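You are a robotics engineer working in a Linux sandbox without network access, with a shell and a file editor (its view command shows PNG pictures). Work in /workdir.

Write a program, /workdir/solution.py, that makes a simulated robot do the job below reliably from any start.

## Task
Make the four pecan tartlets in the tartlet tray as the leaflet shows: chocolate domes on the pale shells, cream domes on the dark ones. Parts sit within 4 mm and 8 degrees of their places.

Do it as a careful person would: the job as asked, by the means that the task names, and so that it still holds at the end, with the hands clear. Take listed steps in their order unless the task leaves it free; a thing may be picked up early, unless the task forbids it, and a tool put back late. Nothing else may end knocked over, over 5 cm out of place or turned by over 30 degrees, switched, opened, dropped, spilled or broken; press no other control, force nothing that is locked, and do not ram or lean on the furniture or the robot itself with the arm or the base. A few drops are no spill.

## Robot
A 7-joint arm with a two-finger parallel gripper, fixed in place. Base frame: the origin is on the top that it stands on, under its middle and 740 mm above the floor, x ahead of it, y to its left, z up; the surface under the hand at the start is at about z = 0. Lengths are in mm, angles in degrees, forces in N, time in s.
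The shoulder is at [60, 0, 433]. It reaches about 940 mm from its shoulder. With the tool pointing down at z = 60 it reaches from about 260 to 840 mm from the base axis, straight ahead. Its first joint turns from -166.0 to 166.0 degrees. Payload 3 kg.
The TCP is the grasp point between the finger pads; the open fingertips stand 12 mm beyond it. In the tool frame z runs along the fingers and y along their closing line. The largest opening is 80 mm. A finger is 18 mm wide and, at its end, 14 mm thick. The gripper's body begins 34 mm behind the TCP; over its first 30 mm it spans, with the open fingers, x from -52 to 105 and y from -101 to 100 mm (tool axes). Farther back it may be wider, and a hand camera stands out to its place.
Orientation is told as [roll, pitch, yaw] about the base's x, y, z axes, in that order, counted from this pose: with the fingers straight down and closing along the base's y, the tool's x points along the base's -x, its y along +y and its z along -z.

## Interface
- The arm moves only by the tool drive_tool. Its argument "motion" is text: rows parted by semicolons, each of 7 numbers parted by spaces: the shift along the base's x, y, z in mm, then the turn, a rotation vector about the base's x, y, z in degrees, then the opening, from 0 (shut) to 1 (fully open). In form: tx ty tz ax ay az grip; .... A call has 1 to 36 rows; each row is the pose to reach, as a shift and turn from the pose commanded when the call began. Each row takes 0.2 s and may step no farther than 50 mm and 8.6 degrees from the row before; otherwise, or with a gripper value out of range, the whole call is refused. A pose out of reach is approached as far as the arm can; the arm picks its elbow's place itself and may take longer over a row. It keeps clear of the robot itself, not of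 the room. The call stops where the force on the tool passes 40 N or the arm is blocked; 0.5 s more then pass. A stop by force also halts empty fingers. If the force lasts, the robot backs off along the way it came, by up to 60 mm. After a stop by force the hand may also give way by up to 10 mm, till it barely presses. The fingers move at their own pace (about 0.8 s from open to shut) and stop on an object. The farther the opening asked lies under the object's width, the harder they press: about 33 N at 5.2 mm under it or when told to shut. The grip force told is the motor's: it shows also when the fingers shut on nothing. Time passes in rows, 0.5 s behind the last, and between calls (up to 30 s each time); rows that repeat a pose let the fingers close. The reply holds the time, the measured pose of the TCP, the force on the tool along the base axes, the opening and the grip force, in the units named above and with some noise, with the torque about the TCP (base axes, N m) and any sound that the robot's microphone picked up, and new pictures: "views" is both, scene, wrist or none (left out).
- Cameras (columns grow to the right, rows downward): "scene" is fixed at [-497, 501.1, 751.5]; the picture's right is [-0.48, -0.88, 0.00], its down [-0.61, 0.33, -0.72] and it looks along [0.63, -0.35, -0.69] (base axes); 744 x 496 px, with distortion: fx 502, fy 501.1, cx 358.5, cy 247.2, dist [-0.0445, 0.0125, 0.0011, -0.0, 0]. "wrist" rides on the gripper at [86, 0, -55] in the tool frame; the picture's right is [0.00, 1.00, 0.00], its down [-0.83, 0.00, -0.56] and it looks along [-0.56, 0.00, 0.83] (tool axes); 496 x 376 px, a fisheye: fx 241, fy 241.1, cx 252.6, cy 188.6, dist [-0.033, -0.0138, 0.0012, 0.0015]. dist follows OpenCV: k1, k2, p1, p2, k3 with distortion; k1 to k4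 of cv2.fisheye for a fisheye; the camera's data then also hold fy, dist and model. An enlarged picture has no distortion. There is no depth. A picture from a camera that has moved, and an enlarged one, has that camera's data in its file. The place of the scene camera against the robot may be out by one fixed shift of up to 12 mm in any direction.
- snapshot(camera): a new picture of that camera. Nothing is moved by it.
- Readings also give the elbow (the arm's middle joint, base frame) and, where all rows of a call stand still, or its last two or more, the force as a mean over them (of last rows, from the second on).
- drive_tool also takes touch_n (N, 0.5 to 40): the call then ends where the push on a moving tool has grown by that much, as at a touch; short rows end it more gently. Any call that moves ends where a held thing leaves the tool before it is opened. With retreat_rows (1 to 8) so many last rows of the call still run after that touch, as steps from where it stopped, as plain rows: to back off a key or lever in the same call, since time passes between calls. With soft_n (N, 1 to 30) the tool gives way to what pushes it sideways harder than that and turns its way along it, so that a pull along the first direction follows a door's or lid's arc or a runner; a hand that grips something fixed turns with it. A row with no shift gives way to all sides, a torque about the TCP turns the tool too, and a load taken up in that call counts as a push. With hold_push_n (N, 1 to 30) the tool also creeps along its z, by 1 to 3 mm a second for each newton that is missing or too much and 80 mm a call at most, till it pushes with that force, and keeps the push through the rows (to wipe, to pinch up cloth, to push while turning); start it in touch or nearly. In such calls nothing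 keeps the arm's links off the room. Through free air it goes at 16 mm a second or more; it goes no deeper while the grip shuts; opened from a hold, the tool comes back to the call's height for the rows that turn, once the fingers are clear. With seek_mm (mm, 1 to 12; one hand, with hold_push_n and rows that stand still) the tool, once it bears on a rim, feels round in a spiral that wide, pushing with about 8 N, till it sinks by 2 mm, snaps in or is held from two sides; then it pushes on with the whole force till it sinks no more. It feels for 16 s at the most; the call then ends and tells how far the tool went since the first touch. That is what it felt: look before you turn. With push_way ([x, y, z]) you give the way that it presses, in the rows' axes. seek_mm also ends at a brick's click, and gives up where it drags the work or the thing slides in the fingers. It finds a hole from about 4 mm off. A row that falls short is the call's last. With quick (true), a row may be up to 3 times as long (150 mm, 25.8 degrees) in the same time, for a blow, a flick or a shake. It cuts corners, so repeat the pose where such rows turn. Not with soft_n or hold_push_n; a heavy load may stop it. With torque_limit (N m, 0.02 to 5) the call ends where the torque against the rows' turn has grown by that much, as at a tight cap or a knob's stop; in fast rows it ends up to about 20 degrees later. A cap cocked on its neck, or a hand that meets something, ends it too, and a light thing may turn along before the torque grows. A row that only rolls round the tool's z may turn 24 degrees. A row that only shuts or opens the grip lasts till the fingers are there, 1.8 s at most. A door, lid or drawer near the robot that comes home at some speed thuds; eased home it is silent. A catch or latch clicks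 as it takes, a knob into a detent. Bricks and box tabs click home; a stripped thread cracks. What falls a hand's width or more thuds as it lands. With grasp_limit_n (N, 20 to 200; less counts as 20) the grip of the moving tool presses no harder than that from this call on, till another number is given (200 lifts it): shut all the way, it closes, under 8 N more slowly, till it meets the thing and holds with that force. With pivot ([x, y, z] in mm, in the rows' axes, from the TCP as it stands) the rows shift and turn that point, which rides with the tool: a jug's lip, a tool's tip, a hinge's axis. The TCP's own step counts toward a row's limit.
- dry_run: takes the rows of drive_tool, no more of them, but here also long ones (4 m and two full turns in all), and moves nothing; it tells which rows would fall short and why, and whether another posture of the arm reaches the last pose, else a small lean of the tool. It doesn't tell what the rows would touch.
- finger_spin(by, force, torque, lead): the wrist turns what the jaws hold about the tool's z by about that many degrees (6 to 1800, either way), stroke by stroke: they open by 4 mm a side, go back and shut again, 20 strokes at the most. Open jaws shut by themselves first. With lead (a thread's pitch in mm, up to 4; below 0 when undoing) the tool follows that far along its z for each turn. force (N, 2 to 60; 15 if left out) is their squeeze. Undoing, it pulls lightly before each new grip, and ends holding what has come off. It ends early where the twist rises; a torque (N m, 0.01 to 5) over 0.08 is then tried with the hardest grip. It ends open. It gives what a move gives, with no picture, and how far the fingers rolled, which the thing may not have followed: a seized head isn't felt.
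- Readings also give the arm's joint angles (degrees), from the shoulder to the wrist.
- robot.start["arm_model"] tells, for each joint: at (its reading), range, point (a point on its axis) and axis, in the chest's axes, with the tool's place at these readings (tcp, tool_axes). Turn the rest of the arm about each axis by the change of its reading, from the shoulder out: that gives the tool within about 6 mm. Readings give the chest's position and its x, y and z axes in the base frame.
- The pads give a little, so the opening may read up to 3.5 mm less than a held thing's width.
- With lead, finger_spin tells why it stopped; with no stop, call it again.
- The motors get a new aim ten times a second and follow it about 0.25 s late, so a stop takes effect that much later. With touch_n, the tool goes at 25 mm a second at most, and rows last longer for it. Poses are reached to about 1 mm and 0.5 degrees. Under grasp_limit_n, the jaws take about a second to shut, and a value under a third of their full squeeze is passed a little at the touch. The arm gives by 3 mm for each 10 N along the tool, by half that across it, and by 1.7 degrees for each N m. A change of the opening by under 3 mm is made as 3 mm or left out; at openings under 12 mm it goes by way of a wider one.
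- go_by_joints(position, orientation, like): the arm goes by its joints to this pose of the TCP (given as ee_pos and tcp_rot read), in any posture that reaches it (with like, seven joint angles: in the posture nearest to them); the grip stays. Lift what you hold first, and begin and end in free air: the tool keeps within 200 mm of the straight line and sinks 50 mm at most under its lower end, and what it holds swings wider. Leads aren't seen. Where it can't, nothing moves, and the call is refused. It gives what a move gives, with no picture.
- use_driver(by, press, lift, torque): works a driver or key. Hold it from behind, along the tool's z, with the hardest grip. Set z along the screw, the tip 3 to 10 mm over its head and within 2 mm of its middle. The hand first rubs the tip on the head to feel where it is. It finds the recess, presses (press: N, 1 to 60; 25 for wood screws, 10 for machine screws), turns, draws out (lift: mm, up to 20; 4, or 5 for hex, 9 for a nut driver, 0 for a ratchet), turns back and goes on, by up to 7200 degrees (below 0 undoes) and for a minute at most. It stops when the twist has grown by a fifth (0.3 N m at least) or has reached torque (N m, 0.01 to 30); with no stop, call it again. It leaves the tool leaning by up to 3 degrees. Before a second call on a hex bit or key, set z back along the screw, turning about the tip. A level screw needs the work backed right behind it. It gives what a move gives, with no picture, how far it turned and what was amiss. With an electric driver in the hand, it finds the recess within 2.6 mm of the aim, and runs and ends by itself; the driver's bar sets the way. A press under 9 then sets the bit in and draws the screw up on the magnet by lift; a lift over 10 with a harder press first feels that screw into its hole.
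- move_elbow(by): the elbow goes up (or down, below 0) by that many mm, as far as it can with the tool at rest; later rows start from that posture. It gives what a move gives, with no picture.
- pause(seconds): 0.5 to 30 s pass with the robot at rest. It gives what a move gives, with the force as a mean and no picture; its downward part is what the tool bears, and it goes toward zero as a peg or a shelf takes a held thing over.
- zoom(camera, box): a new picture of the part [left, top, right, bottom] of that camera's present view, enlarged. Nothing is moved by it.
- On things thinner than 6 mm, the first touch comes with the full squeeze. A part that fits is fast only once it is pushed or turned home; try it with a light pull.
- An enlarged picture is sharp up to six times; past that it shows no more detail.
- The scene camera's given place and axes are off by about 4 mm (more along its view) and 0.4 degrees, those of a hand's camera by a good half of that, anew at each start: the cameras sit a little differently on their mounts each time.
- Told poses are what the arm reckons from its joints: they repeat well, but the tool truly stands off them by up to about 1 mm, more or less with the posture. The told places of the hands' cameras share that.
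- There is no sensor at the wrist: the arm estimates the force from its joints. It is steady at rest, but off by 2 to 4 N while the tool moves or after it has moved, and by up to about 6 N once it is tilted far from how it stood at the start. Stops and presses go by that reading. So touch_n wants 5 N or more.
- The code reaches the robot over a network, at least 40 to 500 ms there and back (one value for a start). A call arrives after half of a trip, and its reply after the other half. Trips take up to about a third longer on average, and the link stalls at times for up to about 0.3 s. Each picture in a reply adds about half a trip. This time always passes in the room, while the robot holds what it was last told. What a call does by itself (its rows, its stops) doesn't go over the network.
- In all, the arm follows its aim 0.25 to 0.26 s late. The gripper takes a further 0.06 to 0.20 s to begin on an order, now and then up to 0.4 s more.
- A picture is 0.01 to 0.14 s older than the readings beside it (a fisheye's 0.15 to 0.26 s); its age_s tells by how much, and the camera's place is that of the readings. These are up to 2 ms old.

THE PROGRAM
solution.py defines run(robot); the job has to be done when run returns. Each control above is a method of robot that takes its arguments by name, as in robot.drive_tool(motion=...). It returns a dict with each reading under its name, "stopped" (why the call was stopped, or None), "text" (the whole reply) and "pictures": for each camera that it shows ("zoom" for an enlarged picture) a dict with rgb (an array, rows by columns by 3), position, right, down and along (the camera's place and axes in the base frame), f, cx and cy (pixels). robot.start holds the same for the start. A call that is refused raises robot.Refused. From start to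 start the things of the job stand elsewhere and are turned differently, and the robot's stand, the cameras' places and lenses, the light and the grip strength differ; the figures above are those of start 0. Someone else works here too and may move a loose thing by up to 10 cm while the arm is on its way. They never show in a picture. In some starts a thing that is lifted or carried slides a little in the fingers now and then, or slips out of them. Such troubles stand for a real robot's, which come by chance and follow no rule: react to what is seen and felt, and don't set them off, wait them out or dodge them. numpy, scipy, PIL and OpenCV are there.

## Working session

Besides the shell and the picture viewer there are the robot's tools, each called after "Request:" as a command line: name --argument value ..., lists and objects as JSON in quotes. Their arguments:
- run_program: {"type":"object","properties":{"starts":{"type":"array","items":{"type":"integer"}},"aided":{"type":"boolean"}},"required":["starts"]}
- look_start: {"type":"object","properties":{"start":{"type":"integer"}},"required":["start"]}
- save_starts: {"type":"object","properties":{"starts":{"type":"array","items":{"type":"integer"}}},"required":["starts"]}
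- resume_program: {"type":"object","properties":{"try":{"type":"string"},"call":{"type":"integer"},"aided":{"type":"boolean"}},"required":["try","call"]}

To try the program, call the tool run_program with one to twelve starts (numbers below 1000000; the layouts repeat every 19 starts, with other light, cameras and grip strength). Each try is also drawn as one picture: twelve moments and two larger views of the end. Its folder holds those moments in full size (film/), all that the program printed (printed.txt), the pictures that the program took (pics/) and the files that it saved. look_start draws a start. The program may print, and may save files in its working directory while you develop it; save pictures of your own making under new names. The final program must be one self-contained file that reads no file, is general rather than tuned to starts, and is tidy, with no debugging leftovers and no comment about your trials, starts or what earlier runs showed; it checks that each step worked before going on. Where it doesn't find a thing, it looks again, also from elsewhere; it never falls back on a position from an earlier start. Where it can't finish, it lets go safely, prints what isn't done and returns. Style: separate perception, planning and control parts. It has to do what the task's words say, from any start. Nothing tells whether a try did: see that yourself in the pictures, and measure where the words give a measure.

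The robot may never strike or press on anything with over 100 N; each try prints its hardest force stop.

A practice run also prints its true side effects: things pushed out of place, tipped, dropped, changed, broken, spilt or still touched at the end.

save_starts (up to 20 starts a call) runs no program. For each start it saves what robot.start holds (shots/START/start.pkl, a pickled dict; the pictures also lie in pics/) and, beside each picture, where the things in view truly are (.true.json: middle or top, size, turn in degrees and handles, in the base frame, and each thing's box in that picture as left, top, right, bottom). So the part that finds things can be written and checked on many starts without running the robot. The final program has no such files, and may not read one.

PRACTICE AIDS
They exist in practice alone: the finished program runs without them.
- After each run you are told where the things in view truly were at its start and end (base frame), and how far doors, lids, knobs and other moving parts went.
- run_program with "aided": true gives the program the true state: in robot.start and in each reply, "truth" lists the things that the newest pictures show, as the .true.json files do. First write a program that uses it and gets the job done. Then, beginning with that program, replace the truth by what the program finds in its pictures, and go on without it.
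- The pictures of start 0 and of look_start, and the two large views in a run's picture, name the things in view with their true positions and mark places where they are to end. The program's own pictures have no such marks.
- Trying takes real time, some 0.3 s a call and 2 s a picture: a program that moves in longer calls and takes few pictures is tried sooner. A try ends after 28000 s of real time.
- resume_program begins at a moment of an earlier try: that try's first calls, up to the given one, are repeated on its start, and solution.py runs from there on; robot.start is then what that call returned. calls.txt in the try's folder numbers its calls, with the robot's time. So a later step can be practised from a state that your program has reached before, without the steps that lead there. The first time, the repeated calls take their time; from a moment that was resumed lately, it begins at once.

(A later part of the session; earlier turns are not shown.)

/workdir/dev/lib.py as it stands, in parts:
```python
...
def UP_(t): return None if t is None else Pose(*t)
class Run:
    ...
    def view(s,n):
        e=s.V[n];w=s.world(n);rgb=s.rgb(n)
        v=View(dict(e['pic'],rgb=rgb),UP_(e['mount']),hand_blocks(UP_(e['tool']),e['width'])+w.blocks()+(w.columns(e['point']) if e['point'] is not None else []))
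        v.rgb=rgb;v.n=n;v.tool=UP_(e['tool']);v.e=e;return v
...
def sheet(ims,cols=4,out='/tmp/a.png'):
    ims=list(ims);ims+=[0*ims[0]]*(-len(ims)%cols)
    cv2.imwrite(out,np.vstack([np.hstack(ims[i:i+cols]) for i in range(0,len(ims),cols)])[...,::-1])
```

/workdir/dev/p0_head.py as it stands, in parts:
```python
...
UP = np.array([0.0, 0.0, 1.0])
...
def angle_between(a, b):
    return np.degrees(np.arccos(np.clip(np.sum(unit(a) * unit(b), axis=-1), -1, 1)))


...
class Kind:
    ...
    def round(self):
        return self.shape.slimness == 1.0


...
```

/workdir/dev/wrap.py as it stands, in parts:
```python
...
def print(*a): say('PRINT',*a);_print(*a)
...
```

```bash
cd /workdir/dev; cat p2_plan.py
```

```text
# ----------------------------------------------------------------------------------------------
# Planning
# ----------------------------------------------------------------------------------------------

FULLY_OPEN = 80.0
FINGER_PLAY = 14.0    # how much wider than a part the fingers stand while they go round it
CARRY_LEVEL = 36.0    # just over the loose parts
EMPTY_LEVEL = 42.0
CAMERA = Pose((86, 0, -55), turn("xz", [-34, 90]))


def tool_axes(yaw, lean):
    """The tool pointing down, with its wrist leaning towards the camera's side."""
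    return turn("yz", [-lean, yaw]) @ TOOL_DOWN


class Kinematics:
    """The arm's joints, for many postures at once."""

    def __init__(self, start):
        model = start["arm_model"]
        chest = Pose(start["chest position"], np.transpose(start["chest axes"]))
        self.rest = np.array(model["at"], float)
        self.low, self.high = np.transpose(model["range"])
        self.points = chest.apply(model["point"])
        self.axes = unit(np.array(model["axis"]) @ chest.R.T)
        self.tool = chest @ Pose(model["tcp"], np.transpose(model["tool_axes"]))
        self.crosses = [np.cross(np.eye(3), axis) for axis in self.axes]

    def forward(self, joints):
        """The tool's place and axes, and each joint's point and axis."""
        angles = np.radians(joints - self.rest)[..., None, None]
        R, shift, points, axes = np.tile(np.eye(3), (len(joints), 1, 1)), 0, [], []
        for index, cross in enumerate(self.crosses):
            points.append(R @ self.points[index] + shift)
            axes.append(R @ self.axes[index])
            angle = angles[:, index]
            R = R @ (np.eye(3) + np.sin(angle) * cross + (1 - np.cos(angle)) * (cross @ cross))
            shift = points[-1] - R @ self.points[index]
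        return R @ self.tool.p + shift, R @ self.tool.R, np.stack(points, axis=1), np.stack(axes, axis=1)

    def pose(self, joints):
        place, R, _, _ = self.forward(joints[None])
        return Pose(place[0], R[0])

    def room(self, joints):
        """How far each joint is from its ends."""
        return np.minimum(joints - self.low, self.high - joints)

    def solve(self, places, rotations, joints, free=np.ones(7), rounds=14):
        """The postures nearest to the given ones that reach these poses, and whether they do."""
        for _ in range(rounds):
            place, R, points, axes = self.forward(joints)
            error = np.hstack([(places - place) / 300, np.cross(R, rotations, axis=1).sum(axis=2) / 2])
            slopes = np.concatenate([np.cross(axes, place[:, None] - points) / 300, axes], axis=2) * free[:, None]
            gram = slopes.transpose(0, 2, 1) @ slopes + 1e-3 * np.eye(6)
            step = np.degrees(slopes @ np.linalg.solve(gram, error[..., None]))[..., 0]
            joints = joints + step * 25 / np.maximum(np.abs(step).max(axis=1, keepdims=True), 25)
        middle = (self.low + self.high) / 2
        joints = middle + (joints - middle + 180) % 360 - 180
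        return joints, (np.linalg.norm(error, axis=1) < 0.003) & (self.room(joints).min(axis=1) > 2.5)

    def postures(self, poses):
        """Postures for these tool poses, one for each roll of the forearm, and the index of each one's pose."""
        places, rotations = np.array([pose.p for pose in poses]), np.array([pose.R for pose in poses])
        rolls = [0, 20, 45] + ([75, 105, 130, 150] if reach(places).min() < 330 else [])
        rolls = np.unique(np.outer(rolls, [-1, 1]))
        index, roll = np.repeat(np.arange(len(poses)), len(rolls)), np.tile(rolls, len(poses))
        swing = azimuth(places - 200 * rotations[:, :, 2])[index]
        yaw = np.degrees(np.arctan2(-rotations[:, 1, 0], -rotations[:, 0, 0]))[index]
        seeds = np.stack(np.broadcast_arrays(swing, 25, 0, 135, roll, 20, swing - yaw - roll), axis=1)
        joints, found = self.solve(places[index], rotations[index], seeds, free=np.arange(7) != 4, rounds=20)
        return joints[found], index[found]


def hand_spheres():
    """The hand and its camera as spheres (x, y, z, radius) in the tool's frame."""
    return np.array([(x, y, -46, 12) for x in (-8, 8) for y in np.linspace(-89, 89, 9)]
                    + [(0, y, -78, 30 - abs(y) / 13) for y in np.linspace(-78, 78, 5)]
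                    + [(-41, y, z, 11) for y in (-10, 10) for z in (-61, -81)]
                    + [(x, y, z, 0) for x, z in ((96, -48), (110, -69)) for y in (-21, 0, 21)]
                    + [(93, -8, -66, 15), (93, 8, -66, 15), (55, 0, -88, 14)]
                    + [(0, 0, z, 47) for z in (-145, -190, -240)], float)


class Body:
    """The arm, the hand and what it holds, as spheres."""

    def __init__(self, kinematics, opening, load=None, kind=None):
        self.kinematics, self.load = kinematics, load
        inner = opening / 2
        tips = [(x, side * (inner + y), 12, 0) for side in (-1, 1) for x in (-9, 9) for y in (0, 14)]
        tips += [(0, side * (inner + 10), -4, 11) for side in (-1, 1)]
        if load is not None:
            rings = kind.shape.points.reshape(-1, 60, 3)[[0, 1], ::5].reshape(-1, 3)
            tips += [(*point, 0) for point in load.apply(rings)]
        hand = np.vstack([hand_spheres(), [(0, side * (inner + 19), -24, 14) for side in (-1, 1)]])
        self.in_tool = np.vstack([tips, hand])[:, :3]
        self.radii = np.r_[np.array(tips)[:, 3], hand[:, 3] + 2, 80, 60, 50, 32, 32, 56, 50]
        self.floors = np.where(np.arange(len(self.radii)) < len(tips), 0.5, BOARD_TOP + 3)

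    def centres(self, joints):
        place, R, points, axes = self.kinematics.forward(joints)
        wrist, along, aside = points[:, 4], axes[:, 4], axes[:, 5]
        arm = [points[:, 3]] + [wrist - back * along + out * aside
                                for back, out in ((220, 0), (180, 45), (120, 80), (70, 88), (0, 68), (0, 0))]
        return np.concatenate([place[:, None] + self.in_tool @ R.transpose(0, 2, 1), np.stack(arm, axis=1)], axis=1)


class Obstacles:
    """What the arm has to keep clear of: tall blocks, low things on the table, and the table."""

    def __init__(self, blocks, things, level=0.0):
        self.blocks, self.things, self.level = blocks, things, level

    def intrusion(self, body, joints, extra=0.0):
        """How deep each posture reaches into the margins round the obstacles; extra widens them."""
        centres = body.centres(joints)
        bottoms = centres[..., 2] - body.radii
        depth = np.maximum(np.maximum(body.floors, self.level) + min(extra, 3) - bottoms, 0) ** 2
        for block in self.blocks:
            depth += np.maximum(11 + extra + body.radii - block.distance(centres), 0) ** 2
        low = bottoms < 65 + extra
        spots, radii = centres[low], np.broadcast_to(body.radii, low.shape)[low]
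        depth[low] += sum(np.maximum(2 + extra + radii - thing.distance(spots), 0) ** 2 for thing in self.things)
        return np.sqrt(depth.sum(axis=1))


def hold_pose(kind, grip_turn, lean):
    """The tool's pose in a part's frame: tips as low as they may be, pads bearing well inside their edges."""
    sin, cos = np.sin(np.radians(abs(lean))), np.cos(np.radians(lean))
    inset = (kind.hold_height - kind.tip_height) / (sin + cos)
    x = min(abs(lean) / 20, 1) * (9 - inset)
    z = 12 - (kind.hold_height - kind.tip_height - (9 - x) * sin) / cos
    R = tool_axes(grip_turn, lean)
    return Pose(kind.hold_height * UP - R @ [np.sign(lean) * x, 0, z], R)


def release_height(kind, hold):
    """How far over its seat a part in this hold is let go, so that the fingertips touch nothing."""
    corners = hold.apply([(x, y, 12) for x in (-9, 9) for y in (-kind.shape.radius, kind.shape.radius)])
    return max(0.5, kind.tip_limit - corners[:, 2].min())


@dataclass
class Stance:
    """A way to come at a part or a seat from above."""
    hold: Pose          # of the tool, in the frame of the part or the seat
    lift: float         # of the hover over that
    joints: np.ndarray  # at the hover
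    cost: float
    width: float = 0.0


class World:
    """What is known to lie where, and what that leaves to do."""

    def __init__(self):
        self.leaflet, self.tray, self.loose = None, None, []
        self.layers = dict.fromkeys(RECIPE, 0)

    def seat(self, well, layer=None):
        kind = RECIPE[well][self.layers[well] if layer is None else layer]
        return self.tray @ Pose((*well, kind.seat))

    def stack(self, well):
        return [Part(RECIPE[well][layer], self.seat(well, layer)) for layer in range(self.layers[well])]

    def missing(self, kind):
        """How many more parts of this kind are needed than are known."""
        needed = sum(RECIPE[well][count:].count(kind) for well, count in self.layers.items())
        return needed - sum(part.kind is kind for part in self.loose)

    def open_wells(self):
        """The unfinished wells in working order: layer by layer, and first those under the robot's plate."""
        wells = [well for well, count in self.layers.items() if count < len(RECIPE[well])]
        return sorted(wells, key=lambda well: (self.layers[well], STAND[0].distance(self.seat(well).p)))

    def on_a_stack(self, point):
        return any(count and np.linalg.norm(self.tray.local(point)[:2] - well) < 45 for well, count in self.layers.items())

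    def choose(self, well):
        """The loose part to put in this well next, if one is known."""
        parts = [part for part in self.loose if part.kind is RECIPE[well][self.layers[well]]]
        return min(parts, default=None, key=lambda part: (
            part.pose.distance(self.seat(well)) > 55, part.failures, part.pose.distance(self.tray)))

    def revise(self, found, views, centre, half):
        """Take over what the views show of a square of the table; the stacks in the tray are watched apart."""
        found = [part for part in found if not self.on_a_stack(part.middle)]
        for known in list(self.loose):
            twin = next((p for p in found if p.kind is known.kind and p.pose.distance(known.pose) < 25), None)
            in_sight = (np.abs(known.middle - centre)[:2].max() < half - 65 and not self.on_a_stack(known.middle)
                        and any(view.sees(known.middle + 42 * circle(8)).all() for view in views))
            if twin:
                found.remove(twin)
                known.pose = known.pose.shifted((twin.middle - known.middle) * [1, 1, 0])
            elif in_sight:
                self.loose.remove(known)
        self.loose += found

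    def blocks(self):
        """The tall things. Behind the leaflet and the parts the room is not known, so that is barred as well."""
        if self.leaflet is None:
            return list(STAND)
        walls = []
        for skew in (-12, 12):
            frame = upright(self.leaflet.p, self.leaflet.yaw + skew)
            depth = max([225] + [frame.local(part.middle)[1] + 150 for part in self.loose])
            walls.append(Box((-2000, depth, -500), (2000, depth + 1000, 2000), frame))
        return [*STAND, *leaflet_blocks(self.leaflet), *walls]

    def columns(self, point):
        """The parts, but for those at this point."""
        parts = self.loose + [part for well in RECIPE for part in self.stack(well)[-2:]]
        return [part.column() for part in parts if point is None or np.linalg.norm((part.middle - point)[:2]) > 25]

    def obstacles(self, level=0.0, work_at=None):
        """The obstacles for a way at or over a level, or for work on what lies at a point."""
        things = self.columns(work_at)
        things += [Box((-45, -7, -RAIL_TOP), (45, 7, -2), upright(part.pose.p, part.pose.yaw)) for part in self.loose
                   if part.kind is PECAN and (work_at is None or np.linalg.norm((part.middle - work_at)[:2]) > 25)]
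        if self.tray:
            things.append(Box((-TRAY_HALF[0], -TRAY_HALF[1], 0), (*TRAY_HALF, TRAY_TOP - 1), self.tray))
        return Obstacles(self.blocks(), things, level)


class Planner:
    LEANS = (0, 8, 15, 22, 28, -12, -22)

    def __init__(self, kinematics):
        self.kinematics = kinematics

    def strain(self, joints, body, obstacles):
        """How awkward each posture is; infinite where it comes too near to something."""
        cramped = np.sum(np.maximum(1 - self.kinematics.room(joints) / 22, 0) ** 2, axis=1)
        twisted = (joints[:, 2] / 70) ** 2 + np.abs(joints[:, 4]) / 200
        stretched = np.maximum(55 - joints[:, 3], 0) / 25
        tight = obstacles.intrusion(body, joints, extra=9) / 7
        return np.where(obstacles.intrusion(body, joints) > 0, np.inf, 3 * cramped + twisted + stretched + tight)

    @staticmethod
    def travel(start, goals):
        return np.max(np.abs(goals - start) * [1, 1, 1.3, 1, 1.3, 1, 0.6], axis=-1) / 110

    def stances(self, target, kind, hold, body, obstacles, level):
        """Ways to bring the tool to a hold on the target, turned as the part's symmetry allows."""
        holds = [upright((0, 0, 0), yaw) @ hold for yaw in range(0, 360, 15 if kind.round else 180)]
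        poses = [target @ turned for turned in holds]
        joints, index = self.kinematics.postures(poses)
        costs = self.strain(joints, body, obstacles)
        joints, index, costs = (array[np.isfinite(costs)] for array in (joints, index, costs))
        if not len(joints):
            return []
        lifts = np.maximum(level - (body.centres(joints)[..., 2] - body.radii).min(axis=1), 18)
        places = np.array([poses[i].p for i in index]) + np.outer(lifts, UP)
        hovers, found = self.kinematics.solve(places, np.array([poses[i].R for i in index]), joints, rounds=7)
        costs = (costs + self.strain(hovers, body, obstacles)) / 2
        return [Stance(holds[index[k]], lifts[k], hovers[k], costs[k]) for k in np.flatnonzero(found & np.isfinite(costs))]

    def seatings(self, start, seat, kind, hold, width, obstacles):
        """Ways to set a held part on its seat, best first."""
        body = Body(self.kinematics, width + FINGER_PLAY / 2)
        level = CARRY_LEVEL + 5 + kind.tip_height
        stances = self.stances(seat.shifted(release_height(kind, hold) * UP), kind, hold, body, obstacles, level)
        return sorted(stances, key=lambda stance: stance.cost + self.travel(start, stance.joints))

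    def grasps(self, start, part, obstacles, seat, seat_obstacles):
        """Ways to take a part such that it can then be set on its seat, best first."""
        grasps, kind = [], part.kind
        for (grip_turn, width), lean in itertools.product(kind.grips, self.LEANS):
            handicap = abs(lean) / 25 + (lean < 0) / 2 + grip_turn / 90
            if len(grasps) > 8 and handicap > min(grasp.cost for grasp in grasps):
                continue
            hold = hold_pose(kind, grip_turn, lean)
            ends = self.seatings(start, seat, kind, hold, width, seat_obstacles)
            if not ends:
                continue
            end_joints, end_costs = np.array([end.joints for end in ends]), np.array([end.cost for end in ends])
            body = Body(self.kinematics, width + FINGER_PLAY)
            for grasp in self.stances(part.pose, kind, hold, body, obstacles, CARRY_LEVEL + 7 + kind.tip_height):
                slant = abs(np.degrees(np.arcsin((part.pose.R @ grasp.hold.R)[2, 1])))
                grasp.width = width
                grasp.cost += (handicap + slant / 8 + self.travel(start, grasp.joints) / 2
                               + np.min(end_costs + self.travel(grasp.joints, end_joints) / 2))
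                grasps.append(grasp)
        return sorted(grasps, key=lambda grasp: grasp.cost)

    def lookouts(self, start, target, distance, body, obstacles, earlier=()):
        """Postures that look down at the target from about that far and not as the earlier eyes did, best first."""
        poses, costs = [], []
        for yaw, lean, aside, scale in itertools.product(range(0, 360, 30), (-25, -10, 5, 22), (0, 20), (1, 1.4)):
            R = tool_axes(yaw, lean)
            sight = R @ CAMERA.R @ turn("x", aside)[:, 2]
            eye = target - scale * distance * sight
            if not any(block.hides(eye, target + 35 * circle(6)).any() for block in obstacles.blocks):
                poses.append(Pose(eye - R @ CAMERA.p, R))
                costs.append(angle_between(sight, -UP) / 25 + 2 * (scale - 1) + abs(lean) / 60
                             + sum(max(0, 3 - angle_between(sight, target - other) / 10) for other in earlier))
        if not poses:
            return []
        joints, index = self.kinematics.postures(poses)
        costs = np.array(costs)[index] + self.strain(joints, body, obstacles) + self.travel(start, joints)
        return [joints[k] for k in np.argsort(costs) if np.isfinite(costs[k])]

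    def faults(self, joints, body, obstacles):
        """What is wrong with postures on the way: too near to something, cramped, or carrying high or aslant."""
        faults = [obstacles.intrusion(body, joints, extra=8),
                  np.linalg.norm(np.maximum(8 - self.kinematics.room(joints), 0), axis=1)]
        if body.load is not None:
            place, R, _, _ = self.kinematics.forward(joints)
            faults += [np.maximum((place + R @ body.load.p)[:, 2] - obstacles.level - 8, 0) / 12,
                       np.maximum(angle_between(R @ body.load.R[:, 2], UP) - 8, 0) / 12]
        return np.stack(faults, axis=1)

    @staticmethod
    def between(stops, body, spacing):
        """Postures along straight joint moves through the stops, close enough to miss nothing."""
        path = [stops[0]]
        for a, b in zip(stops, stops[1:]):
            hops = np.linalg.norm(np.diff(body.centres(np.linspace(a, b, 5)), axis=0), axis=2).max(axis=1)
            path += list(np.linspace(a, b, int(hops.sum() / spacing) + 3)[1:])

    def relax(self, path, body, obstacles):
        """Pull a path tight, like a band that the faults push aside."""
        path, count = path.copy(), len(path) - 2
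        tension = 0.15 * np.kron(2 * np.eye(count) - np.eye(count, k=1) - np.eye(count, k=-1), np.eye(7))
        probes = np.vstack([np.zeros(7), 0.05 * np.eye(7)])
        for damping in np.geomspace(0.01, 1.0, 22):
            faults = self.faults((path[1:-1, None] + probes).reshape(-1, 7), body, obstacles).reshape(count, 8, -1)
            slopes = (faults[:, 1:] - faults[:, :1]) / 0.05
            pull = 0.15 * np.diff(path, 2, axis=0) - np.einsum("njf,nf->nj", slopes, faults[:, 0])
            stiffness = tension + block_diag(*(slopes @ slopes.transpose(0, 2, 1))) + damping * np.eye(7 * count)
            step = np.linalg.solve(stiffness, pull.ravel()).reshape(count, 7)
            path[1:-1] += step * 8 / max(np.abs(step).max(), 8)
        return path

    def thin_out(self, path, body, obstacles):
        """The fewest stops of a path between which straight joint moves do about as well; None if it is blocked."""
        allowed = obstacles.intrusion(body, path[[0, -1]], extra=2)
        carried = self.faults(path, body, obstacles)[:, 2:].sum(axis=1)
        stops, here = [], 0
        while here < len(path) - 1:
            for there in range(len(path) - 1, here, -1):
                if np.abs(path[there] - path[here])[:6].max() > 65 and there > here + 1:
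                    continue
                move = self.between(path[[here, there]], body, 10)
                near_end = np.abs(move[:, None] - path[[0, -1]]).max(axis=2) < 12
                if (np.all(obstacles.intrusion(body, move, extra=2) <= 0.5 + np.max(near_end * allowed, axis=1))
                        and self.kinematics.room(path[there]).min() > 2
                        and self.faults(move, body, obstacles)[:, 2:].sum(axis=1).max() < carried[here:there + 1].max() + 1):
                    break
            else:
                return None
            stops.append(path[there])
            here = there
        return stops

    def route(self, start, goal, body, obstacles):
        """Stops on a clear way from one posture to another; None if none is found."""
        drawn_in = [[np.r_[end[0], pitch, 0, 145, end[4], 35 - pitch, end[6]] for end in (start, goal)] for pitch in (10, -15)]
        for detour in [[]] + drawn_in:
            path = self.between([start, *detour, goal], body, 40)
            if body.load is not None or detour or obstacles.intrusion(body, path, extra=5).max() > 0:
                path = self.relax(path, body, obstacles)
            stops = self.thin_out(path, body, obstacles)
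            if stops:
                return stops
        return None
```

```bash
cd /workdir/dev; cat p3_job.py
```

```text
# ----------------------------------------------------------------------------------------------
# Control
# ----------------------------------------------------------------------------------------------

class Trouble(Exception):
    """A step did not work out."""


class Arm:
    """The robot's moves and its grip."""

    ROW_TIME = 0.2
    TOUCH = 8.0

    def __init__(self, robot):
        self.robot = robot
        self.opening = FULLY_OPEN
        self._read(robot.start)

    def _read(self, reply):
        self.pose = Pose(reply["ee_pos"], turn("xyz", reply["tcp_rot"]) @ TOOL_DOWN)
        self.joints = np.array(reply["joint angles"], float)
        self.width, self.squeeze = reply["gripper_width"], reply["grip_force"]
        self.stopped = reply["stopped"]

    def _drive(self, steps, **options):
        rows = [" ".join(f"{value:.4f}" for value in (*step, self.opening / FULLY_OPEN)) for step in steps]
        self._read(self.robot.drive_tool(motion="; ".join(rows), **options))

    def slide(self, goal, speed=80.0, feeling=False):
        """Move the tool straight to a near pose, if feeling only up to a touch. Tells how far it stays from it."""
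        step = self.pose.step_to(goal)
        count = int(min(35, max(np.linalg.norm(step[:3]) / speed / self.ROW_TIME, np.linalg.norm(step[3:]) / 5) + 2))
        shares = (1 - np.cos(np.linspace(0, np.pi, count + 1)[1:])) / 2
        self._drive(np.outer(np.r_[shares, 1], step), **({"touch_n": self.TOUCH} if feeling else {}))
        return self.pose.distance(goal)

    def swing(self, pose, joints):
        """Go to a pose by the joints. Tells whether the robot took the order."""
        orientation = Rotation.from_matrix(pose.R @ TOOL_DOWN).as_euler("xyz", degrees=True)
        try:
            self._read(self.robot.go_by_joints(position=pose.p.tolist(), orientation=orientation.tolist(),
                                               like=joints.tolist()))
        except self.robot.Refused:
            return False
        return True

    def settle(self):
        self._read(self.robot.pause(seconds=0.5))

    def set_fingers(self, opening):
        self.opening = min(opening, FULLY_OPEN)
        self._drive(np.zeros((2, 6)))

    def grip(self, width):
        """Close on a brittle thing just far enough to hold it. Tells whether something is held."""
        for under in (3.0, 6.0):
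            self.set_fingers(width - under)
            if self.squeeze > 2.5:
                break
        return self.holds()

    def holds(self):
        return self.squeeze > 1.2


class Eyes:
    """The hand camera."""

    def __init__(self, robot, arm, world):
        self.robot, self.arm, self.world = robot, arm, world
        self.lens = View(robot.start["pictures"]["wrist"], Pose(), [])
        self.on_tool = arm.pose.inverse() @ self.lens.told
        self.mount = Pose()

    def _view(self, picture, point):
        view = View(picture, self.mount, [])
        view.blocks = hand_blocks(self.tool(view), self.arm.width) + self.world.blocks()
        if point is not None:
            view.blocks += self.world.columns(point)
        return view

    def tool(self, view):
        """Where the tool stood when the view was taken."""
        return view.told @ self.on_tool.inverse()

    def wide(self):
        return self._view(self.robot.snapshot(camera="wrist")["pictures"]["wrist"], None)

    def close_up(self, point, radius):
        """An enlarged view of what lies within a radius of the point."""
        camera = self.arm.pose @ self.on_tool
        pixels = self.lens.project(point + radius * circle(12) @ camera.R.T, camera)
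        half = min(max(np.ptp(pixels, axis=0).max() / 2, 30), self.lens.size.min() / 2)
        middle = np.clip((pixels.min(axis=0) + pixels.max(axis=0)) / 2, half, self.lens.size - half)
        corner, side = np.int32(middle - half), int(2 * half)
        box = [int(value) for value in (*corner, *(corner + side))]
        return self._view(self.robot.zoom(camera="wrist", box=box)["pictures"]["zoom"], point)

    def of_part(self, part):
        return self.close_up(part.middle, part.kind.shape.radius + 17)

    def of_fingers(self):
        view = self.close_up(self.arm.pose.p, 62)
        view.blocks = []
        return view


# ----------------------------------------------------------------------------------------------
# The job
# ----------------------------------------------------------------------------------------------

@dataclass
class Load:
    """A part in the hand."""
    part: Part
    pose: Pose    # in the tool's frame
    width: float


class Job:
    SURVEY_ANGLES = (-100, -58, -16, 26, 68, 110)
    SURVEY_HEIGHT = 400.0
    TRIES_PER_PART = 7

    def __init__(self, robot):
        self.arm, self.world = Arm(robot), World()
        self.eyes = Eyes(robot, self.arm, self.world)
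        self.kinematics = Kinematics(robot.start)
        self.planner = Planner(self.kinematics)
        self.table, self.load, self.vacated = None, None, []

    # Getting about

    def body(self):
        if self.load:
            return Body(self.kinematics, self.load.width, self.load.pose, self.load.part.kind)
        return Body(self.kinematics, FULLY_OPEN)

    def way(self):
        return self.world.obstacles(CARRY_LEVEL if self.load else EMPTY_LEVEL)

    def travel(self, goal):
        """Go to a posture along a clear way. Tells whether there is one."""
        stops = self.planner.route(self.arm.joints, goal, self.body(), self.way())
        for joints in stops or []:
            if not self.arm.swing(self.kinematics.pose(joints), joints):
                return False
            self.feel_load()
            if self.arm.stopped:
                raise Trouble(f"the arm was stopped on its way: {self.arm.stopped}")
        if stops:
            self.arm.settle()
        return stops is not None

    def travel_to_one(self, postures):
        """Go to the first of the postures that can be reached, and tell which."""
        for index, joints in enumerate(postures[:8]):
            if self.travel(joints):
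                return index
        raise Trouble("found no way for the arm")

    def look_at(self, point, distance, earlier=()):
        eyes = [view.camera.p for view in earlier]
        self.travel_to_one(self.planner.lookouts(self.arm.joints, point, distance, self.body(), self.way(), eyes))

    def rise(self):
        """Straight up, till the hand and its load are over the loose parts."""
        body = self.body()
        bottom = (body.centres(self.arm.joints[None])[0, :, 2] - body.radii).min()
        lift = max(self.way().level + 5 - bottom, 18)
        self.arm.slide(self.arm.pose.shifted(lift * UP), speed=50)

    # Finding things

    def tour(self, radius, shift=0):
        """Stop at places round the robot from which the hand camera overlooks the table."""
        angles = np.clip(np.array(self.SURVEY_ANGLES) + shift, -110, 110)
        for angle in angles[::1 if abs(self.arm.joints[0] - angles[0]) < abs(self.arm.joints[0] - angles[-1]) else -1]:
            joints, _ = self.kinematics.postures([Pose(around_arm(radius, angle, self.SURVEY_HEIGHT), tool_axes(angle, -22))])
            if self.travel(joints[np.argmin(np.abs(joints[:, 4]))]):
                yield

    def first_survey(self):
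        """Find the camera's place on the hand, the leaflet, the tray and the parts."""
        self.arm.slide(Pose([*self.arm.pose.p[:2], self.SURVEY_HEIGHT], self.arm.pose.R), speed=120)
        views, fingers = [], []
        for radius, shift in ((380, 0), (330, 21), (420, -21)):
            for _ in self.tour(radius, shift):
                views.append(self.eyes.wide())
                if len(fingers) < 5:
                    fingers.append(self.eyes.of_fingers())
            self.eyes.mount = find_mount(fingers, [self.eyes.tool(view) for view in fingers])
            for view in views:
                view.camera = view.told @ self.eyes.mount
            self.table = table_colour(views)
            leaflet = find_leaflet(views, self.table)
            if leaflet is None:
                continue
            for view in views:
                view.blocks += leaflet_blocks(leaflet)
            self.world.leaflet, self.world.tray = leaflet, find_tray(views, self.table)
            if self.world.tray:
                self.note_parts(views, ARM_AXIS, 960)
                return
        raise Trouble("could not find the tray and the leaflet")

    def survey_again(self, attempt):
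        radius, shift = ((330, 21), (420, -21), (380, 0))[attempt % 3]
        self.note_parts([self.eyes.wide() for _ in self.tour(radius, shift)], ARM_AXIS, 960)

    def note_parts(self, views, centre, half):
        self.world.revise(find_parts(views, self.table, centre, half), views, centre, half)

    def search_near(self, point):
        self.look_at(point, 300)
        self.note_parts([self.eyes.wide()], point, 260)

    def measure_tray(self):
        """Find the tray's exact place from two sides, also if it was moved."""
        views = []
        for _ in range(2):
            self.look_at(self.world.tray.p, 290, views)
            views.append(self.eyes.close_up(self.world.tray.p, 150))
        fit = fit_pose(views, TRAY, self.world.tray, ON_TABLE)
        if fit.support < 0.7:
            tray = find_tray([self.eyes.wide()], self.table) or find_tray([self.eyes.wide() for _ in self.tour(380)], self.table)
            if tray is None:
                raise Trouble("lost sight of the tray")
            self.world.tray = tray
            raise Trouble("the tray is not where it was")
        self.world.tray = upright([*fit.pose.p[:2], 0], fit.pose.yaw)

    def refit(self, part, views):
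        """Bring a part's pose up to date with close views of it."""
        fit = fit_part(views, part.kind.shape, part.pose, shift=8, tilt=10)
        if fit.latest < 0.5:
            raise Trouble(f"a {part.kind.name} is not where it was seen")
        part.pose = fit.pose if fit.pose.tilt > 4 else upright(fit.pose.p, fit.pose.yaw)

    # Handling parts

    def feel_load(self):
        if self.load and not self.arm.holds():
            part, self.load = self.load.part, None
            part.pose = upright([*self.arm.pose.p[:2], BOARD_TOP / 2], part.pose.yaw)
            self.world.loose.append(part)
            raise Trouble(f"a {part.kind.name} slipped out of the fingers")

    def watch_load(self):
        """See how the part sits in the fingers now."""
        self.feel_load()
        part = Part(self.load.part.kind, self.arm.pose @ self.load.pose)
        view = self.eyes.of_part(part)
        tool = self.eyes.tool(view)
        fit = fit_part([view], part.kind.shape, tool @ self.load.pose, shift=2, tilt=4)
        if fit.support > 0.5:
            self.load.pose = tool.inverse() @ fit.pose

    def pick(self, part, seat):
        """Take a part in a hold with which it can be set on the seat."""
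        self.look_at(part.middle, 170)
        self.note_parts([self.eyes.wide()], part.middle, 180)
        if part not in self.world.loose:
            raise Trouble(f"a {part.kind.name} is not where it was seen")
        views = [self.eyes.of_part(part)]
        self.refit(part, views)
        for _ in range(3):
            planned = part.pose
            grasps = self.planner.grasps(self.arm.joints, part, self.world.obstacles(work_at=part.middle),
                                         seat, self.world.obstacles(work_at=seat.p))
            grasp = grasps[self.travel_to_one([grasp.joints for grasp in grasps])]
            views.append(self.eyes.of_part(part))
            self.refit(part, views)
            if planned.distance(part.pose) < 5 and planned.angle(part.pose) < 6:
                break
        else:
            raise Trouble(f"the views of a {part.kind.name} do not agree")
        self.arm.opening = grasp.width + FINGER_PLAY
        over = part.kind.shape.height - part.kind.tip_height + 7
        if self.arm.slide((part.pose @ grasp.hold).shifted(over * UP)) > 3:
            raise Trouble(f"could not come at a {part.kind.name}")
        self.refit(part, views + [self.eyes.of_part(part)])
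        if self.arm.slide(part.pose @ grasp.hold, speed=25, feeling=True) > 2.5:
            raise Trouble(f"the fingers met something at a {part.kind.name}")
        if self.arm.stopped:
            self.arm.slide(self.arm.pose.shifted(0.8 * UP))
        if not self.arm.grip(grasp.width):
            raise Trouble(f"the fingers missed a {part.kind.name}")
        self.load = Load(part, self.arm.pose.inverse() @ part.pose, grasp.width)
        self.world.loose.remove(part)
        if part.pose.tilt < 4 and part.pose.p[2] < BOARD_TOP + 2:
            self.vacated.append(part.pose)
        self.rise()
        self.watch_load()

    def release_pose(self, seat):
        """The tool's pose, near the present one, that has the load over the seat."""
        kind, hold = self.load.part.kind, self.load.pose.inverse()
        yaw = (seat.inverse() @ self.arm.pose @ self.load.pose).yaw
        turned = upright(release_height(kind, hold) * UP, yaw if kind.round else 180 * round(yaw / 180))
        return seat @ turned @ hold

    def put(self, seat):
        """Carry the load to a seat and let go of it there."""
        part = self.load.part
        for _ in range(3):
            seatings = self.planner.seatings(self.arm.joints, seat, part.kind, self.load.pose.inverse(),
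                                             self.load.width, self.world.obstacles(work_at=seat.p))
            self.travel_to_one([seating.joints for seating in seatings])
            planned = self.release_pose(seat)
            self.watch_load()
            if planned.distance(self.release_pose(seat)) < 6 and planned.angle(self.release_pose(seat)) < 7:
                break
        self.check_tray()
        self.arm.slide(self.release_pose(seat).shifted((part.kind.tip_limit if part.kind.seat < TRAY_TOP else 0) * UP + 6 * UP))
        self.watch_load()
        short = self.arm.slide(self.release_pose(seat), speed=20, feeling=True)
        self.feel_load()
        if short > 4:
            raise Trouble(f"a {part.kind.name} met something over its seat")
        part.pose = self.arm.pose @ self.load.pose
        self.arm.set_fingers(self.arm.width + 9)
        self.load = None
        self.world.loose.append(part)
        self.rise()
        self.arm.set_fingers(FULLY_OPEN)
        return part

    def check_tray(self):
        view = self.eyes.wide()
        self.last_tray_fit = fit_pose([view], TRAY, self.world.tray, ON_TABLE)

    def add_part(self, well, part):
        seat = self.world.seat(well)
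        if part is not None:
            self.pick(part, seat)
        part = self.put(seat)
        self.check_seat(well, part)

    def check_seat(self, well, part):
        self.eyes.of_part(part)
        self.look_at(part.middle, 170)
        self.eyes.of_part(part)
        self.world.loose.remove(part)
        self.world.layers[well] += 1

    def work(self):
        self.first_survey()
        self.measure_tray()
        tries = 0
        while self.world.open_wells() and tries < 24:
            tries += 1
            well = self.world.open_wells()[0]
            part = self.world.choose(well)
            try:
                if self.load:
                    self.add_part(well, None)
                elif part is None:
                    self.survey_again(tries)
                else:
                    self.add_part(well, part)
            except Trouble as trouble:
                print(trouble)
                if not self.load:
                    self.arm.set_fingers(self.arm.width + 9)
                self.rise()
                if not self.load:
                    self.arm.set_fingers(FULLY_OPEN)
                if part:
                    part.failures += 1
                    if not self.load:
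                        self.search_near(part.middle)


def run(robot):
    Job(robot).work()
```

```bash
cd /workdir/dev; cat wrap.py lib.py build.sh x_grip.py sheet.py tr.py t_survey.py; ls ../runs ../shots
```

```text
# ---- dev logging ----
import pickle, time, traceback
_NAMES={'plain tartlet shell':PALE_SHELL,'cocoa tartlet shell':DARK_SHELL,'pecan filling disc':FILLING,'bourbon cream dome':CREAM_DOME,'chocolate dome':CHOCOLATE_DOME,'pecan half':PECAN}
LOG=[];LINES=[];STATE={}
def say(*a): LINES.append('[%d] '%STATE['r'].n+' '.join(str(x) for x in a))
def _P(p): return None if p is None else (p.p.copy(),p.R.copy())
class _R:
    def __init__(s,r): s.r=r;s.start=r.start;s.Refused=r.Refused;s.n=0;s.truth=None;s.clock=0
    def __getattr__(s,k):
        f=getattr(s.r,k)
        def g(**kw):
            s.n+=1
            try: r=f(**kw)
            except s.r.Refused as e:
                say('REFUSED',k,str(e)[:200]);raise
            if r.get('truth'): s.truth=r['truth']
            s.clock=r.get('clock',s.clock)
            if r['stopped']: say('STOP',k,r['stopped'],r.get('ee_pos'),r.get('wrist_force'))
            extra=[l for l in r['text'].split('\n') if any(w in l for w in('sound','out of reach','heard','thud','crack'))]
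            if extra: say('TEXT',' | '.join(extra)[:260])
            if k=='go_by_joints' and np.abs(np.subtract(r['joint angles'],kw['like']))[[1,3,4,5,6]].max()>6: say('LIKE',np.round(kw['like']),r['joint angles'])
            LOG.append(dict(t='call',n=s.n,k=k,kw=kw,r={a:b for a,b in r.items() if a not in('pictures','truth')}))
            return r
        return g
_view0=Eyes._view
def _view(self,picture,point):
    v=_view0(self,picture,point);r=STATE['r'];v.n=r.n;v.truth=r.truth;J=STATE['job']
    LOG.append(dict(t='view',n=r.n,pic={k:x for k,x in picture.items() if k!='rgb'},mount=_P(self.mount),tool=_P(self.tool(v)),width=self.arm.width,point=point,truth=r.truth,
        tray=_P(J.world.tray),leaflet=_P(J.world.leaflet),layers=dict(J.world.layers),loose=[(p.kind.name,_P(p.pose)) for p in J.world.loose],load=J.load and (J.load.part.kind.name,_P(J.load.pose)),
        stack=[f.name for f in traceback.extract_stack()[-5:-1]]))
    return v
Eyes._view=_view
_fit0=fit_part
def fit_part(views,shape,guess,*a,**kw):
    f=_fit0(views,shape,guess,*a,**kw);who=traceback.extract_stack()[-2].name
    mid=f.pose.apply(shape.height/2*UP);T=[t for t in views[-1].truth or [] if t['name'] in _NAMES and _NAMES[t['name']].shape is shape]
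    t=min(T,key=lambda t:np.linalg.norm(t['centre']-mid),default=None)
    say(who,len(views),'sup %.2f/%.2f'%(f.support,f.latest),'at',np.round(f.pose.p,1),'tilt %.1f'%f.pose.tilt,'d %.1f/%.1f'%(guess.distance(f.pose),guess.angle(f.pose)),*(('err',np.round(mid-t['centre'],1),'T',t.get('tilt'),'dyaw %.1f'%((f.pose.yaw-t['yaw']+90)%180-90) if shape.slimness<1 else '') if t else ()))
    LOG.append(dict(t='fit',who=who,views=[v.n for v in views],guess=_P(guess),pose=_P(f.pose),support=f.support,truth=t,kind=[k.name for k in KINDS if k.shape is shape]))
    return f
def _after(cls,name,fn):
    f0=getattr(cls,name)
    def f(self,*a,**kw):
        r=f0(self,*a,**kw);fn(self,r,*a);return r
    f.__name__=name;setattr(cls,name,f)
_after(Arm,'set_fingers',lambda s,r,o: o<60 and say('fingers %.1f -> %.1f  %.1f N'%(o,s.width,s.squeeze)))
_after(Planner,'grasps',lambda s,r,q,part,*a: say('== grasps',part.kind.name,np.round(part.pose.p),len(r),*((np.round(r[0].joints),'lean %.0f'%angle_between(r[0].hold.R[:,2],-UP),'w',r[0].width,'cost %.1f'%r[0].cost) if r else ())))
_after(Planner,'seatings',lambda s,r,q,seat,*a: traceback.extract_stack()[-3].name=='put' and say('seatings',np.round(seat.p,1),len(r),*((np.round(r[0].joints),'cost %.1f'%r[0].cost) if r else ())))
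_after(Planner,'route',lambda s,r,a,b,*x: r is None and say('NO ROUTE',np.round(a),np.round(b)))
_after(Job,'measure_tray',lambda s,r: say('tray',np.round(s.world.tray.p,1),'%.1f'%s.world.tray.yaw,'mount',np.round(s.eyes.mount.p,1),'loose',len(s.world.loose)))
_print=print
def print(*a): say('PRINT',*a);_print(*a)
def run(robot):
    t0=time.time();r=STATE['r']=_R(robot);job=STATE['job']=Job(r)
    try: job.work()
    except Exception: _print(traceback.format_exc()[-900:])
    finally:
        open('log.txt','w').write('\n'.join(LINES)+'\n');pickle.dump(LOG,open('log.pkl','wb'))
        _print('calls',r.n,'clock',r.clock,'real %.0f cpu %.0f'%(time.time()-t0,time.process_time()))
import sys,glob,os,pickle,json,time
_src=''.join(open(f).read() for f in sorted(glob.glob('/workdir/dev/p[0-3]_*.py')))
exec(compile(_src,'sol','exec'),globals())
NAMES={'plain tartlet shell':PALE_SHELL,'cocoa tartlet shell':DARK_SHELL,'pecan filling disc':FILLING,'bourbon cream dome':CREAM_DOME,'chocolate dome':CHOCOLATE_DOME,'pecan half':PECAN}
np.set_printoptions(precision=1,suppress=True,linewidth=200)
def toolpose(r): return Pose(r['ee_pos'],turn('xyz',r['tcp_rot'])@TOOL_DOWN)
def alltruth(replies):
    T=[]
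    for r in replies:
        for t in r.get('truth',[]):
            if not any(a['name']==t['name'] and np.linalg.norm(np.subtract(a['centre'],t['centre']))<5 for a in T): T.append(t)
    return T
def UP_(t): return None if t is None else Pose(*t)
class Run:
    def __init__(s,d):
        s.d=glob.glob('/workdir/runs/'+d+'*')[0] if not os.path.isdir(d) else d
        s.log=pickle.load(open(s.d+'/log.pkl','rb'));s.V={e['n']:e for e in s.log if e['t']=='view'};s.fits=[e for e in s.log if e['t']=='fit']
    def rgb(s,n): return cv2.imread(sorted([f for f in glob.glob(s.d+'/pics/*.png') if '/000_' not in f],key=lambda f:int(os.path.basename(f).split('_')[0]))[list(s.V).index(n)-len(s.V)])[...,::-1]
    def world(s,n):
        e=s.V[n];w=World();w.tray=UP_(e['tray']);w.leaflet=UP_(e['leaflet']);w.layers=dict(e['layers']);K={k.name:k for k in KINDS}
        w.loose=[Part(K[k],UP_(p)) for k,p in e['loose']];return w
    def view(s,n):
        e=s.V[n];w=s.world(n);rgb=s.rgb(n)
        v=View(dict(e['pic'],rgb=rgb),UP_(e['mount']),hand_blocks(UP_(e['tool']),e['width'])+w.blocks()+(w.columns(e['point']) if e['point'] is not None else []))
        v.rgb=rgb;v.n=n;v.tool=UP_(e['tool']);v.e=e;return v
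def overlay(v,shape,pose,span=1.5,size=330,label=''):
    k=size/v.rgb.shape[1];im=cv2.resize(v.rgb,None,fx=k,fy=k,interpolation=cv2.INTER_AREA if k<1 else cv2.INTER_CUBIC).copy()
    e=Edges(v,shape,pose,span)
    if e.count:
        ok=(np.abs(e.offsets(pose))<0.3+2*e.blur)&(e.strength>0.2)
        for p,f,o in zip(v.project(pose.apply(e.points)),e.found,ok):
            cv2.circle(im,tuple(np.int32((p+.5)*k*8)),7,(0,255,0) if o else (255,0,255),-1,cv2.LINE_AA,3)
    cv2.putText(im,'%d %s'%(v.n,label),(3,13),0,0.42,(255,0,0),1)
    out=np.zeros((size,size,3),np.uint8);out[:im.shape[0],:im.shape[1]]=im[:size,:size];return out
def sheet(ims,cols=4,out='/tmp/a.png'):
    ims=list(ims);ims+=[0*ims[0]]*(-len(ims)%cols)
    cv2.imwrite(out,np.vstack([np.hstack(ims[i:i+cols]) for i in range(0,len(ims),cols)])[...,::-1])
#!/bin/bash
cd /workdir
if [ "$1" = final ]; then cat dev/p[0-3]_*.py > solution.py; else cat dev/p[0-3]_*.py dev/wrap.py $1 > solution.py; fi
python -m py_compile solution.py
import dataclasses
def _grip(self,width):
    J=STATE['job'];part=STATE['part'];k=part.kind;yaw=(part.pose.inverse()@self.pose@Pose(R=TOOL_DOWN)).yaw
    for lean in STATE['leans']:
        out=[]
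        for tip in STATE['tips']:
            self.set_fingers(width+8)
            g=part.pose@upright((0,0,0),yaw)@hold_pose(dataclasses.replace(k,tip_height=tip),0,lean)
            self.slide(g,30);self.slide(g,30)
            self.opening=STATE['ask'];self._drive(np.zeros((2,6)));st=self.stopped;f=self.squeeze;self.settle()
            out.append('%d(%.1f):%.1f/%.1f'%(tip,self.pose.p[2],self.width,self.squeeze)+('!' if st else ''))
            if k.seat==5 and (st or f>12 or self.squeeze<1): break
        _print(k.name,'z0 %.1f'%part.pose.p[2],'lean',lean,*out)
    return False
Arm.grip=_grip
def _work(self):
    self.first_survey();self.measure_tray();A=self.arm;Planner.LEANS=(0,8,15)
    for kind,leans,tips,ask in ((FILLING,(0,6,15),(4,7,9,11,13),43),(CREAM_DOME,(0,15),(3,6,8),38.5),(CHOCOLATE_DOME,(15,),(3,6,8),38.5),(PALE_SHELL,(0,),(5,7,9,11,13,15),53),(DARK_SHELL,(8,),(5,7,9,11,13),53),(PALE_SHELL,(18,),(5,7,9,11,13),53)):
      for _ in range(2):
        part=min((p for p in self.world.loose if p.kind is kind),key=lambda p:(p.failures,abs(reach(p.middle)-450)));part.failures+=1
        STATE.update(part=part,leans=leans,tips=tips,ask=ask);ok=False
        try: self.pick(part,self.world.seat((45,57)).shifted(30*UP))
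        except Trouble as t:
            ok='missed' in str(t)
            if not ok: _print(t)
        A.set_fingers(A.width+9);self.rise();A.set_fingers(80)
        if ok: break
Job.work=_work
import sys,cv2,numpy as np,glob
out=sys.argv[1];cols=int(sys.argv[2]);w=int(sys.argv[3]);fs=[]
for a in sys.argv[4:]: fs+=sorted(glob.glob(a))
ims=[]
for f in fs:
    im=cv2.imread(f);s=w/max(im.shape[:2]);im=cv2.resize(im,None,fx=s,fy=s,interpolation=cv2.INTER_AREA)
    cv2.putText(im,f.split('/')[-1][:-4],(3,14),0,0.45,(0,0,255),1);ims.append(im)
h=max(i.shape[0] for i in ims);n=(len(ims)+cols-1)//cols
S=np.zeros((n*h,cols*w,3),np.uint8)
for k,im in enumerate(ims): S[k//cols*h:k//cols*h+im.shape[0],k%cols*w:k%cols*w+im.shape[1]]=im[:,:w]
cv2.imwrite(out,S)
import json,os,numpy as np
for s in range(19):
    f=f'shots/{s}/pics/000_scene.true.json'
    if not os.path.exists(f): continue
    T=json.load(open(f))['things']
    print('==',s,len(T))
    t=[a for a in T if 'tray' in a['name']]
    if t: print('  tray',t[0]['centre'],t[0]['yaw'],t[0]['size'], 'r=%.0f az=%.0f'%(np.hypot(*t[0]['centre'][:2]),np.degrees(np.arctan2(t[0]['centre'][1],t[0]['centre'][0]))))
    for n in ['shell','disc','dome','pecan half']:
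        print('  ',n,' '.join('(%d,%d,%d r%d%s%s)'%(*a['centre'],np.hypot(a['centre'][0]-60,a['centre'][1]),' T%d'%a['tilt'] if a['tilt'] else '', ' y%d'%a['yaw'] if n=='pecan half' else '') for a in T if n in a['name']))
    o=[a['name'] for a in T if not any(n in a['name'] for n in ['tray','shell','disc','dome','pecan half'])]
    if o: print(o)
exec(open('/workdir/dev/lib.py').read())
for f in sorted(glob.glob('runs/009*/survey.pkl')):
    L=pickle.load(open(f,'rb'));T=alltruth([e['reply'] for e in L]);t0=time.time()
    views=[View(e['reply']['pictures']['wrist'],Pose(),hand_blocks(toolpose(e['pose']),80)+list(STAND)) for e in L]
    table=table_colour(views);lf=find_leaflet(views,table);t1=time.time()
    for v in views: v.blocks+=leaflet_blocks(lf)
    tray=find_tray(views,table);t2=time.time()
    parts=find_parts(views,table,ARM_AXIS,960);t3=time.time()
    print(f,table,'leaf',upright(lf.p,lf.yaw).apply([0,96.5,0]),round(lf.yaw,1),fit_pose(views,LEAFLET,lf,ON_TABLE,(4,)).support,'tray',tray.p,round(tray.yaw,1),fit_pose(views,TRAY,tray,ON_TABLE,(3,)).support,'t %.1f %.1f %.1f'%(t1-t0,t2-t1,t3-t2))
    print('   ',[(t['centre'],t['yaw']) for t in T if t['name'] in('leaflet','tartlet tray')])
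    o=[]
    for p in parts:
        t=min((t for t in T if t['name'] in NAMES),key=lambda t:np.linalg.norm(t['centre'][:2]-p.pose.p[:2]));d=np.linalg.norm(t['centre'][:2]-p.pose.p[:2])
        o.append('%s %.0f m%.0f'%(p.kind.name[:4],d,p.misfit)+('' if NAMES[t['name']] is p.kind and d<12 else ' WRONG %s'%p.pose.p))
    print('   ',len(parts),'; '.join(o))
../runs:
002_start1
003_start10
004_start6
005_start1
006_start6
007_start2
008_start2
009_start0
009_start13
009_start5
009_start9
010_start1
011_start1
012_start1
012_start2
013_start2
013_start7
014_start1

../shots:
0
1
10
11
12
13
14
16
17
18
2
3
4
5
6
7
8
9
```

View /workdir/start0/pics/000_scene.png

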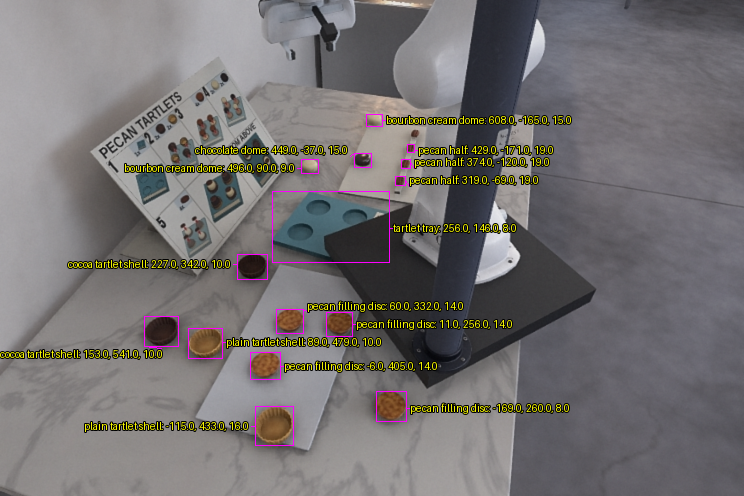

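```bash
cd /workdir; ls; ls runs/014_start1 runs/014_start1/pics | head -30
```

```text
__pycache__
dev
pics
runs
shots
solution.py
start0
view
runs/014_start1:
calls.txt
film
film.png
log.pkl
log.txt
pics
printed.txt
solution.py

runs/014_start1/pics:
000_scene.json
000_scene.png
000_wrist.json
000_wrist.png
006_wrist.json
006_wrist.png
007_zoom.json
007_zoom.png
010_wrist.json
010_wrist.png
012_zoom.json
012_zoom.png
015_wrist.json
015_wrist.png
016_zoom.json
016_zoom.png
020_wrist.json
020_wrist.png
021_zoom.json
```

```bash
cd /workdir; cat > /tmp/d1.py <<'E'
exec(open('/workdir/dev/lib.py').read())
R=Run('014')
ims=[]
for f in R.fits:
    if 'dome' in f['kind'][0]:
        print(f['kind'],f['views'],f['truth']['centre'],f['truth'].get('tilt'),f['truth']['size'],np.round(f['pose'][0],1),round(UP_(f['pose']).tilt,1))
ns=sorted({n for f in R.fits if 'dome' in f['kind'][0] for n in f['views']})
for n in ns:
    v=R.view(n);im=cv2.resize(v.rgb,(380,380),interpolation=cv2.INTER_AREA).copy()
    p=v.e['point'];el=angle_between(v.camera.p-p,UP)
    cv2.putText(im,'%d el%.0f d%.0f'%(n,el,np.linalg.norm(v.camera.p-p)),(3,13),0,0.45,(255,0,0),1);ims.append(im)
sheet(ims[:12],4)
E
python /tmp/d1.py
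```

```text
['cream dome'] [129] [216.0, -297.0, 13.0] 12 [42.0, 42.0, 18.0] [ 215.7 -297.6    8.8] 4.1
['cream dome'] [129, 132] [216.0, -297.0, 13.0] 12 [42.0, 42.0, 18.0] [ 214.7 -296.7    6.9] 9.4
['cream dome'] [129, 132, 136] [216.0, -297.0, 13.0] 12 [42.0, 42.0, 18.0] [ 214.4 -296.7    7.2] 12.2
['cream dome'] [129, 132, 136, 139] [216.0, -297.0, 13.0] 12 [42.0, 42.0, 18.0] [ 214.3 -296.3    6.7] 17.8
['cream dome'] [146] [279.0, -237.0, 12.0] 10 [42.0, 42.0, 18.0] [ 279.5 -237.8    8.1] 4.1
['cream dome'] [146, 149] [279.0, -237.0, 12.0] 10 [42.0, 42.0, 18.0] [ 278.4 -237.3    6.8] 6.4
['cream dome'] [146, 149, 152] [279.0, -237.0, 12.0] 10 [42.0, 42.0, 18.0] [ 278.1 -237.     6.3] 12.4
['cream dome'] [146, 149, 152, 156] [279.0, -237.0, 12.0] 10 [42.0, 42.0, 18.0] [ 278.  -237.1    6.4] 9.3
['chocolate dome'] [163] [77.0, -459.0, 12.0] 10 [42.0, 42.0, 18.0] [  76.4 -459.7    2.6] 1.1
['chocolate dome'] [163, 166] [77.0, -459.0, 12.0] 10 [42.0, 42.0, 18.0] [  75.4 -459.8    3.6] 4.6
['chocolate dome'] [163, 166, 168] [77.0, -459.0, 12.0] 10 [42.0, 42.0, 18.0] [  75.1 -459.5    4.4] 5.7
```

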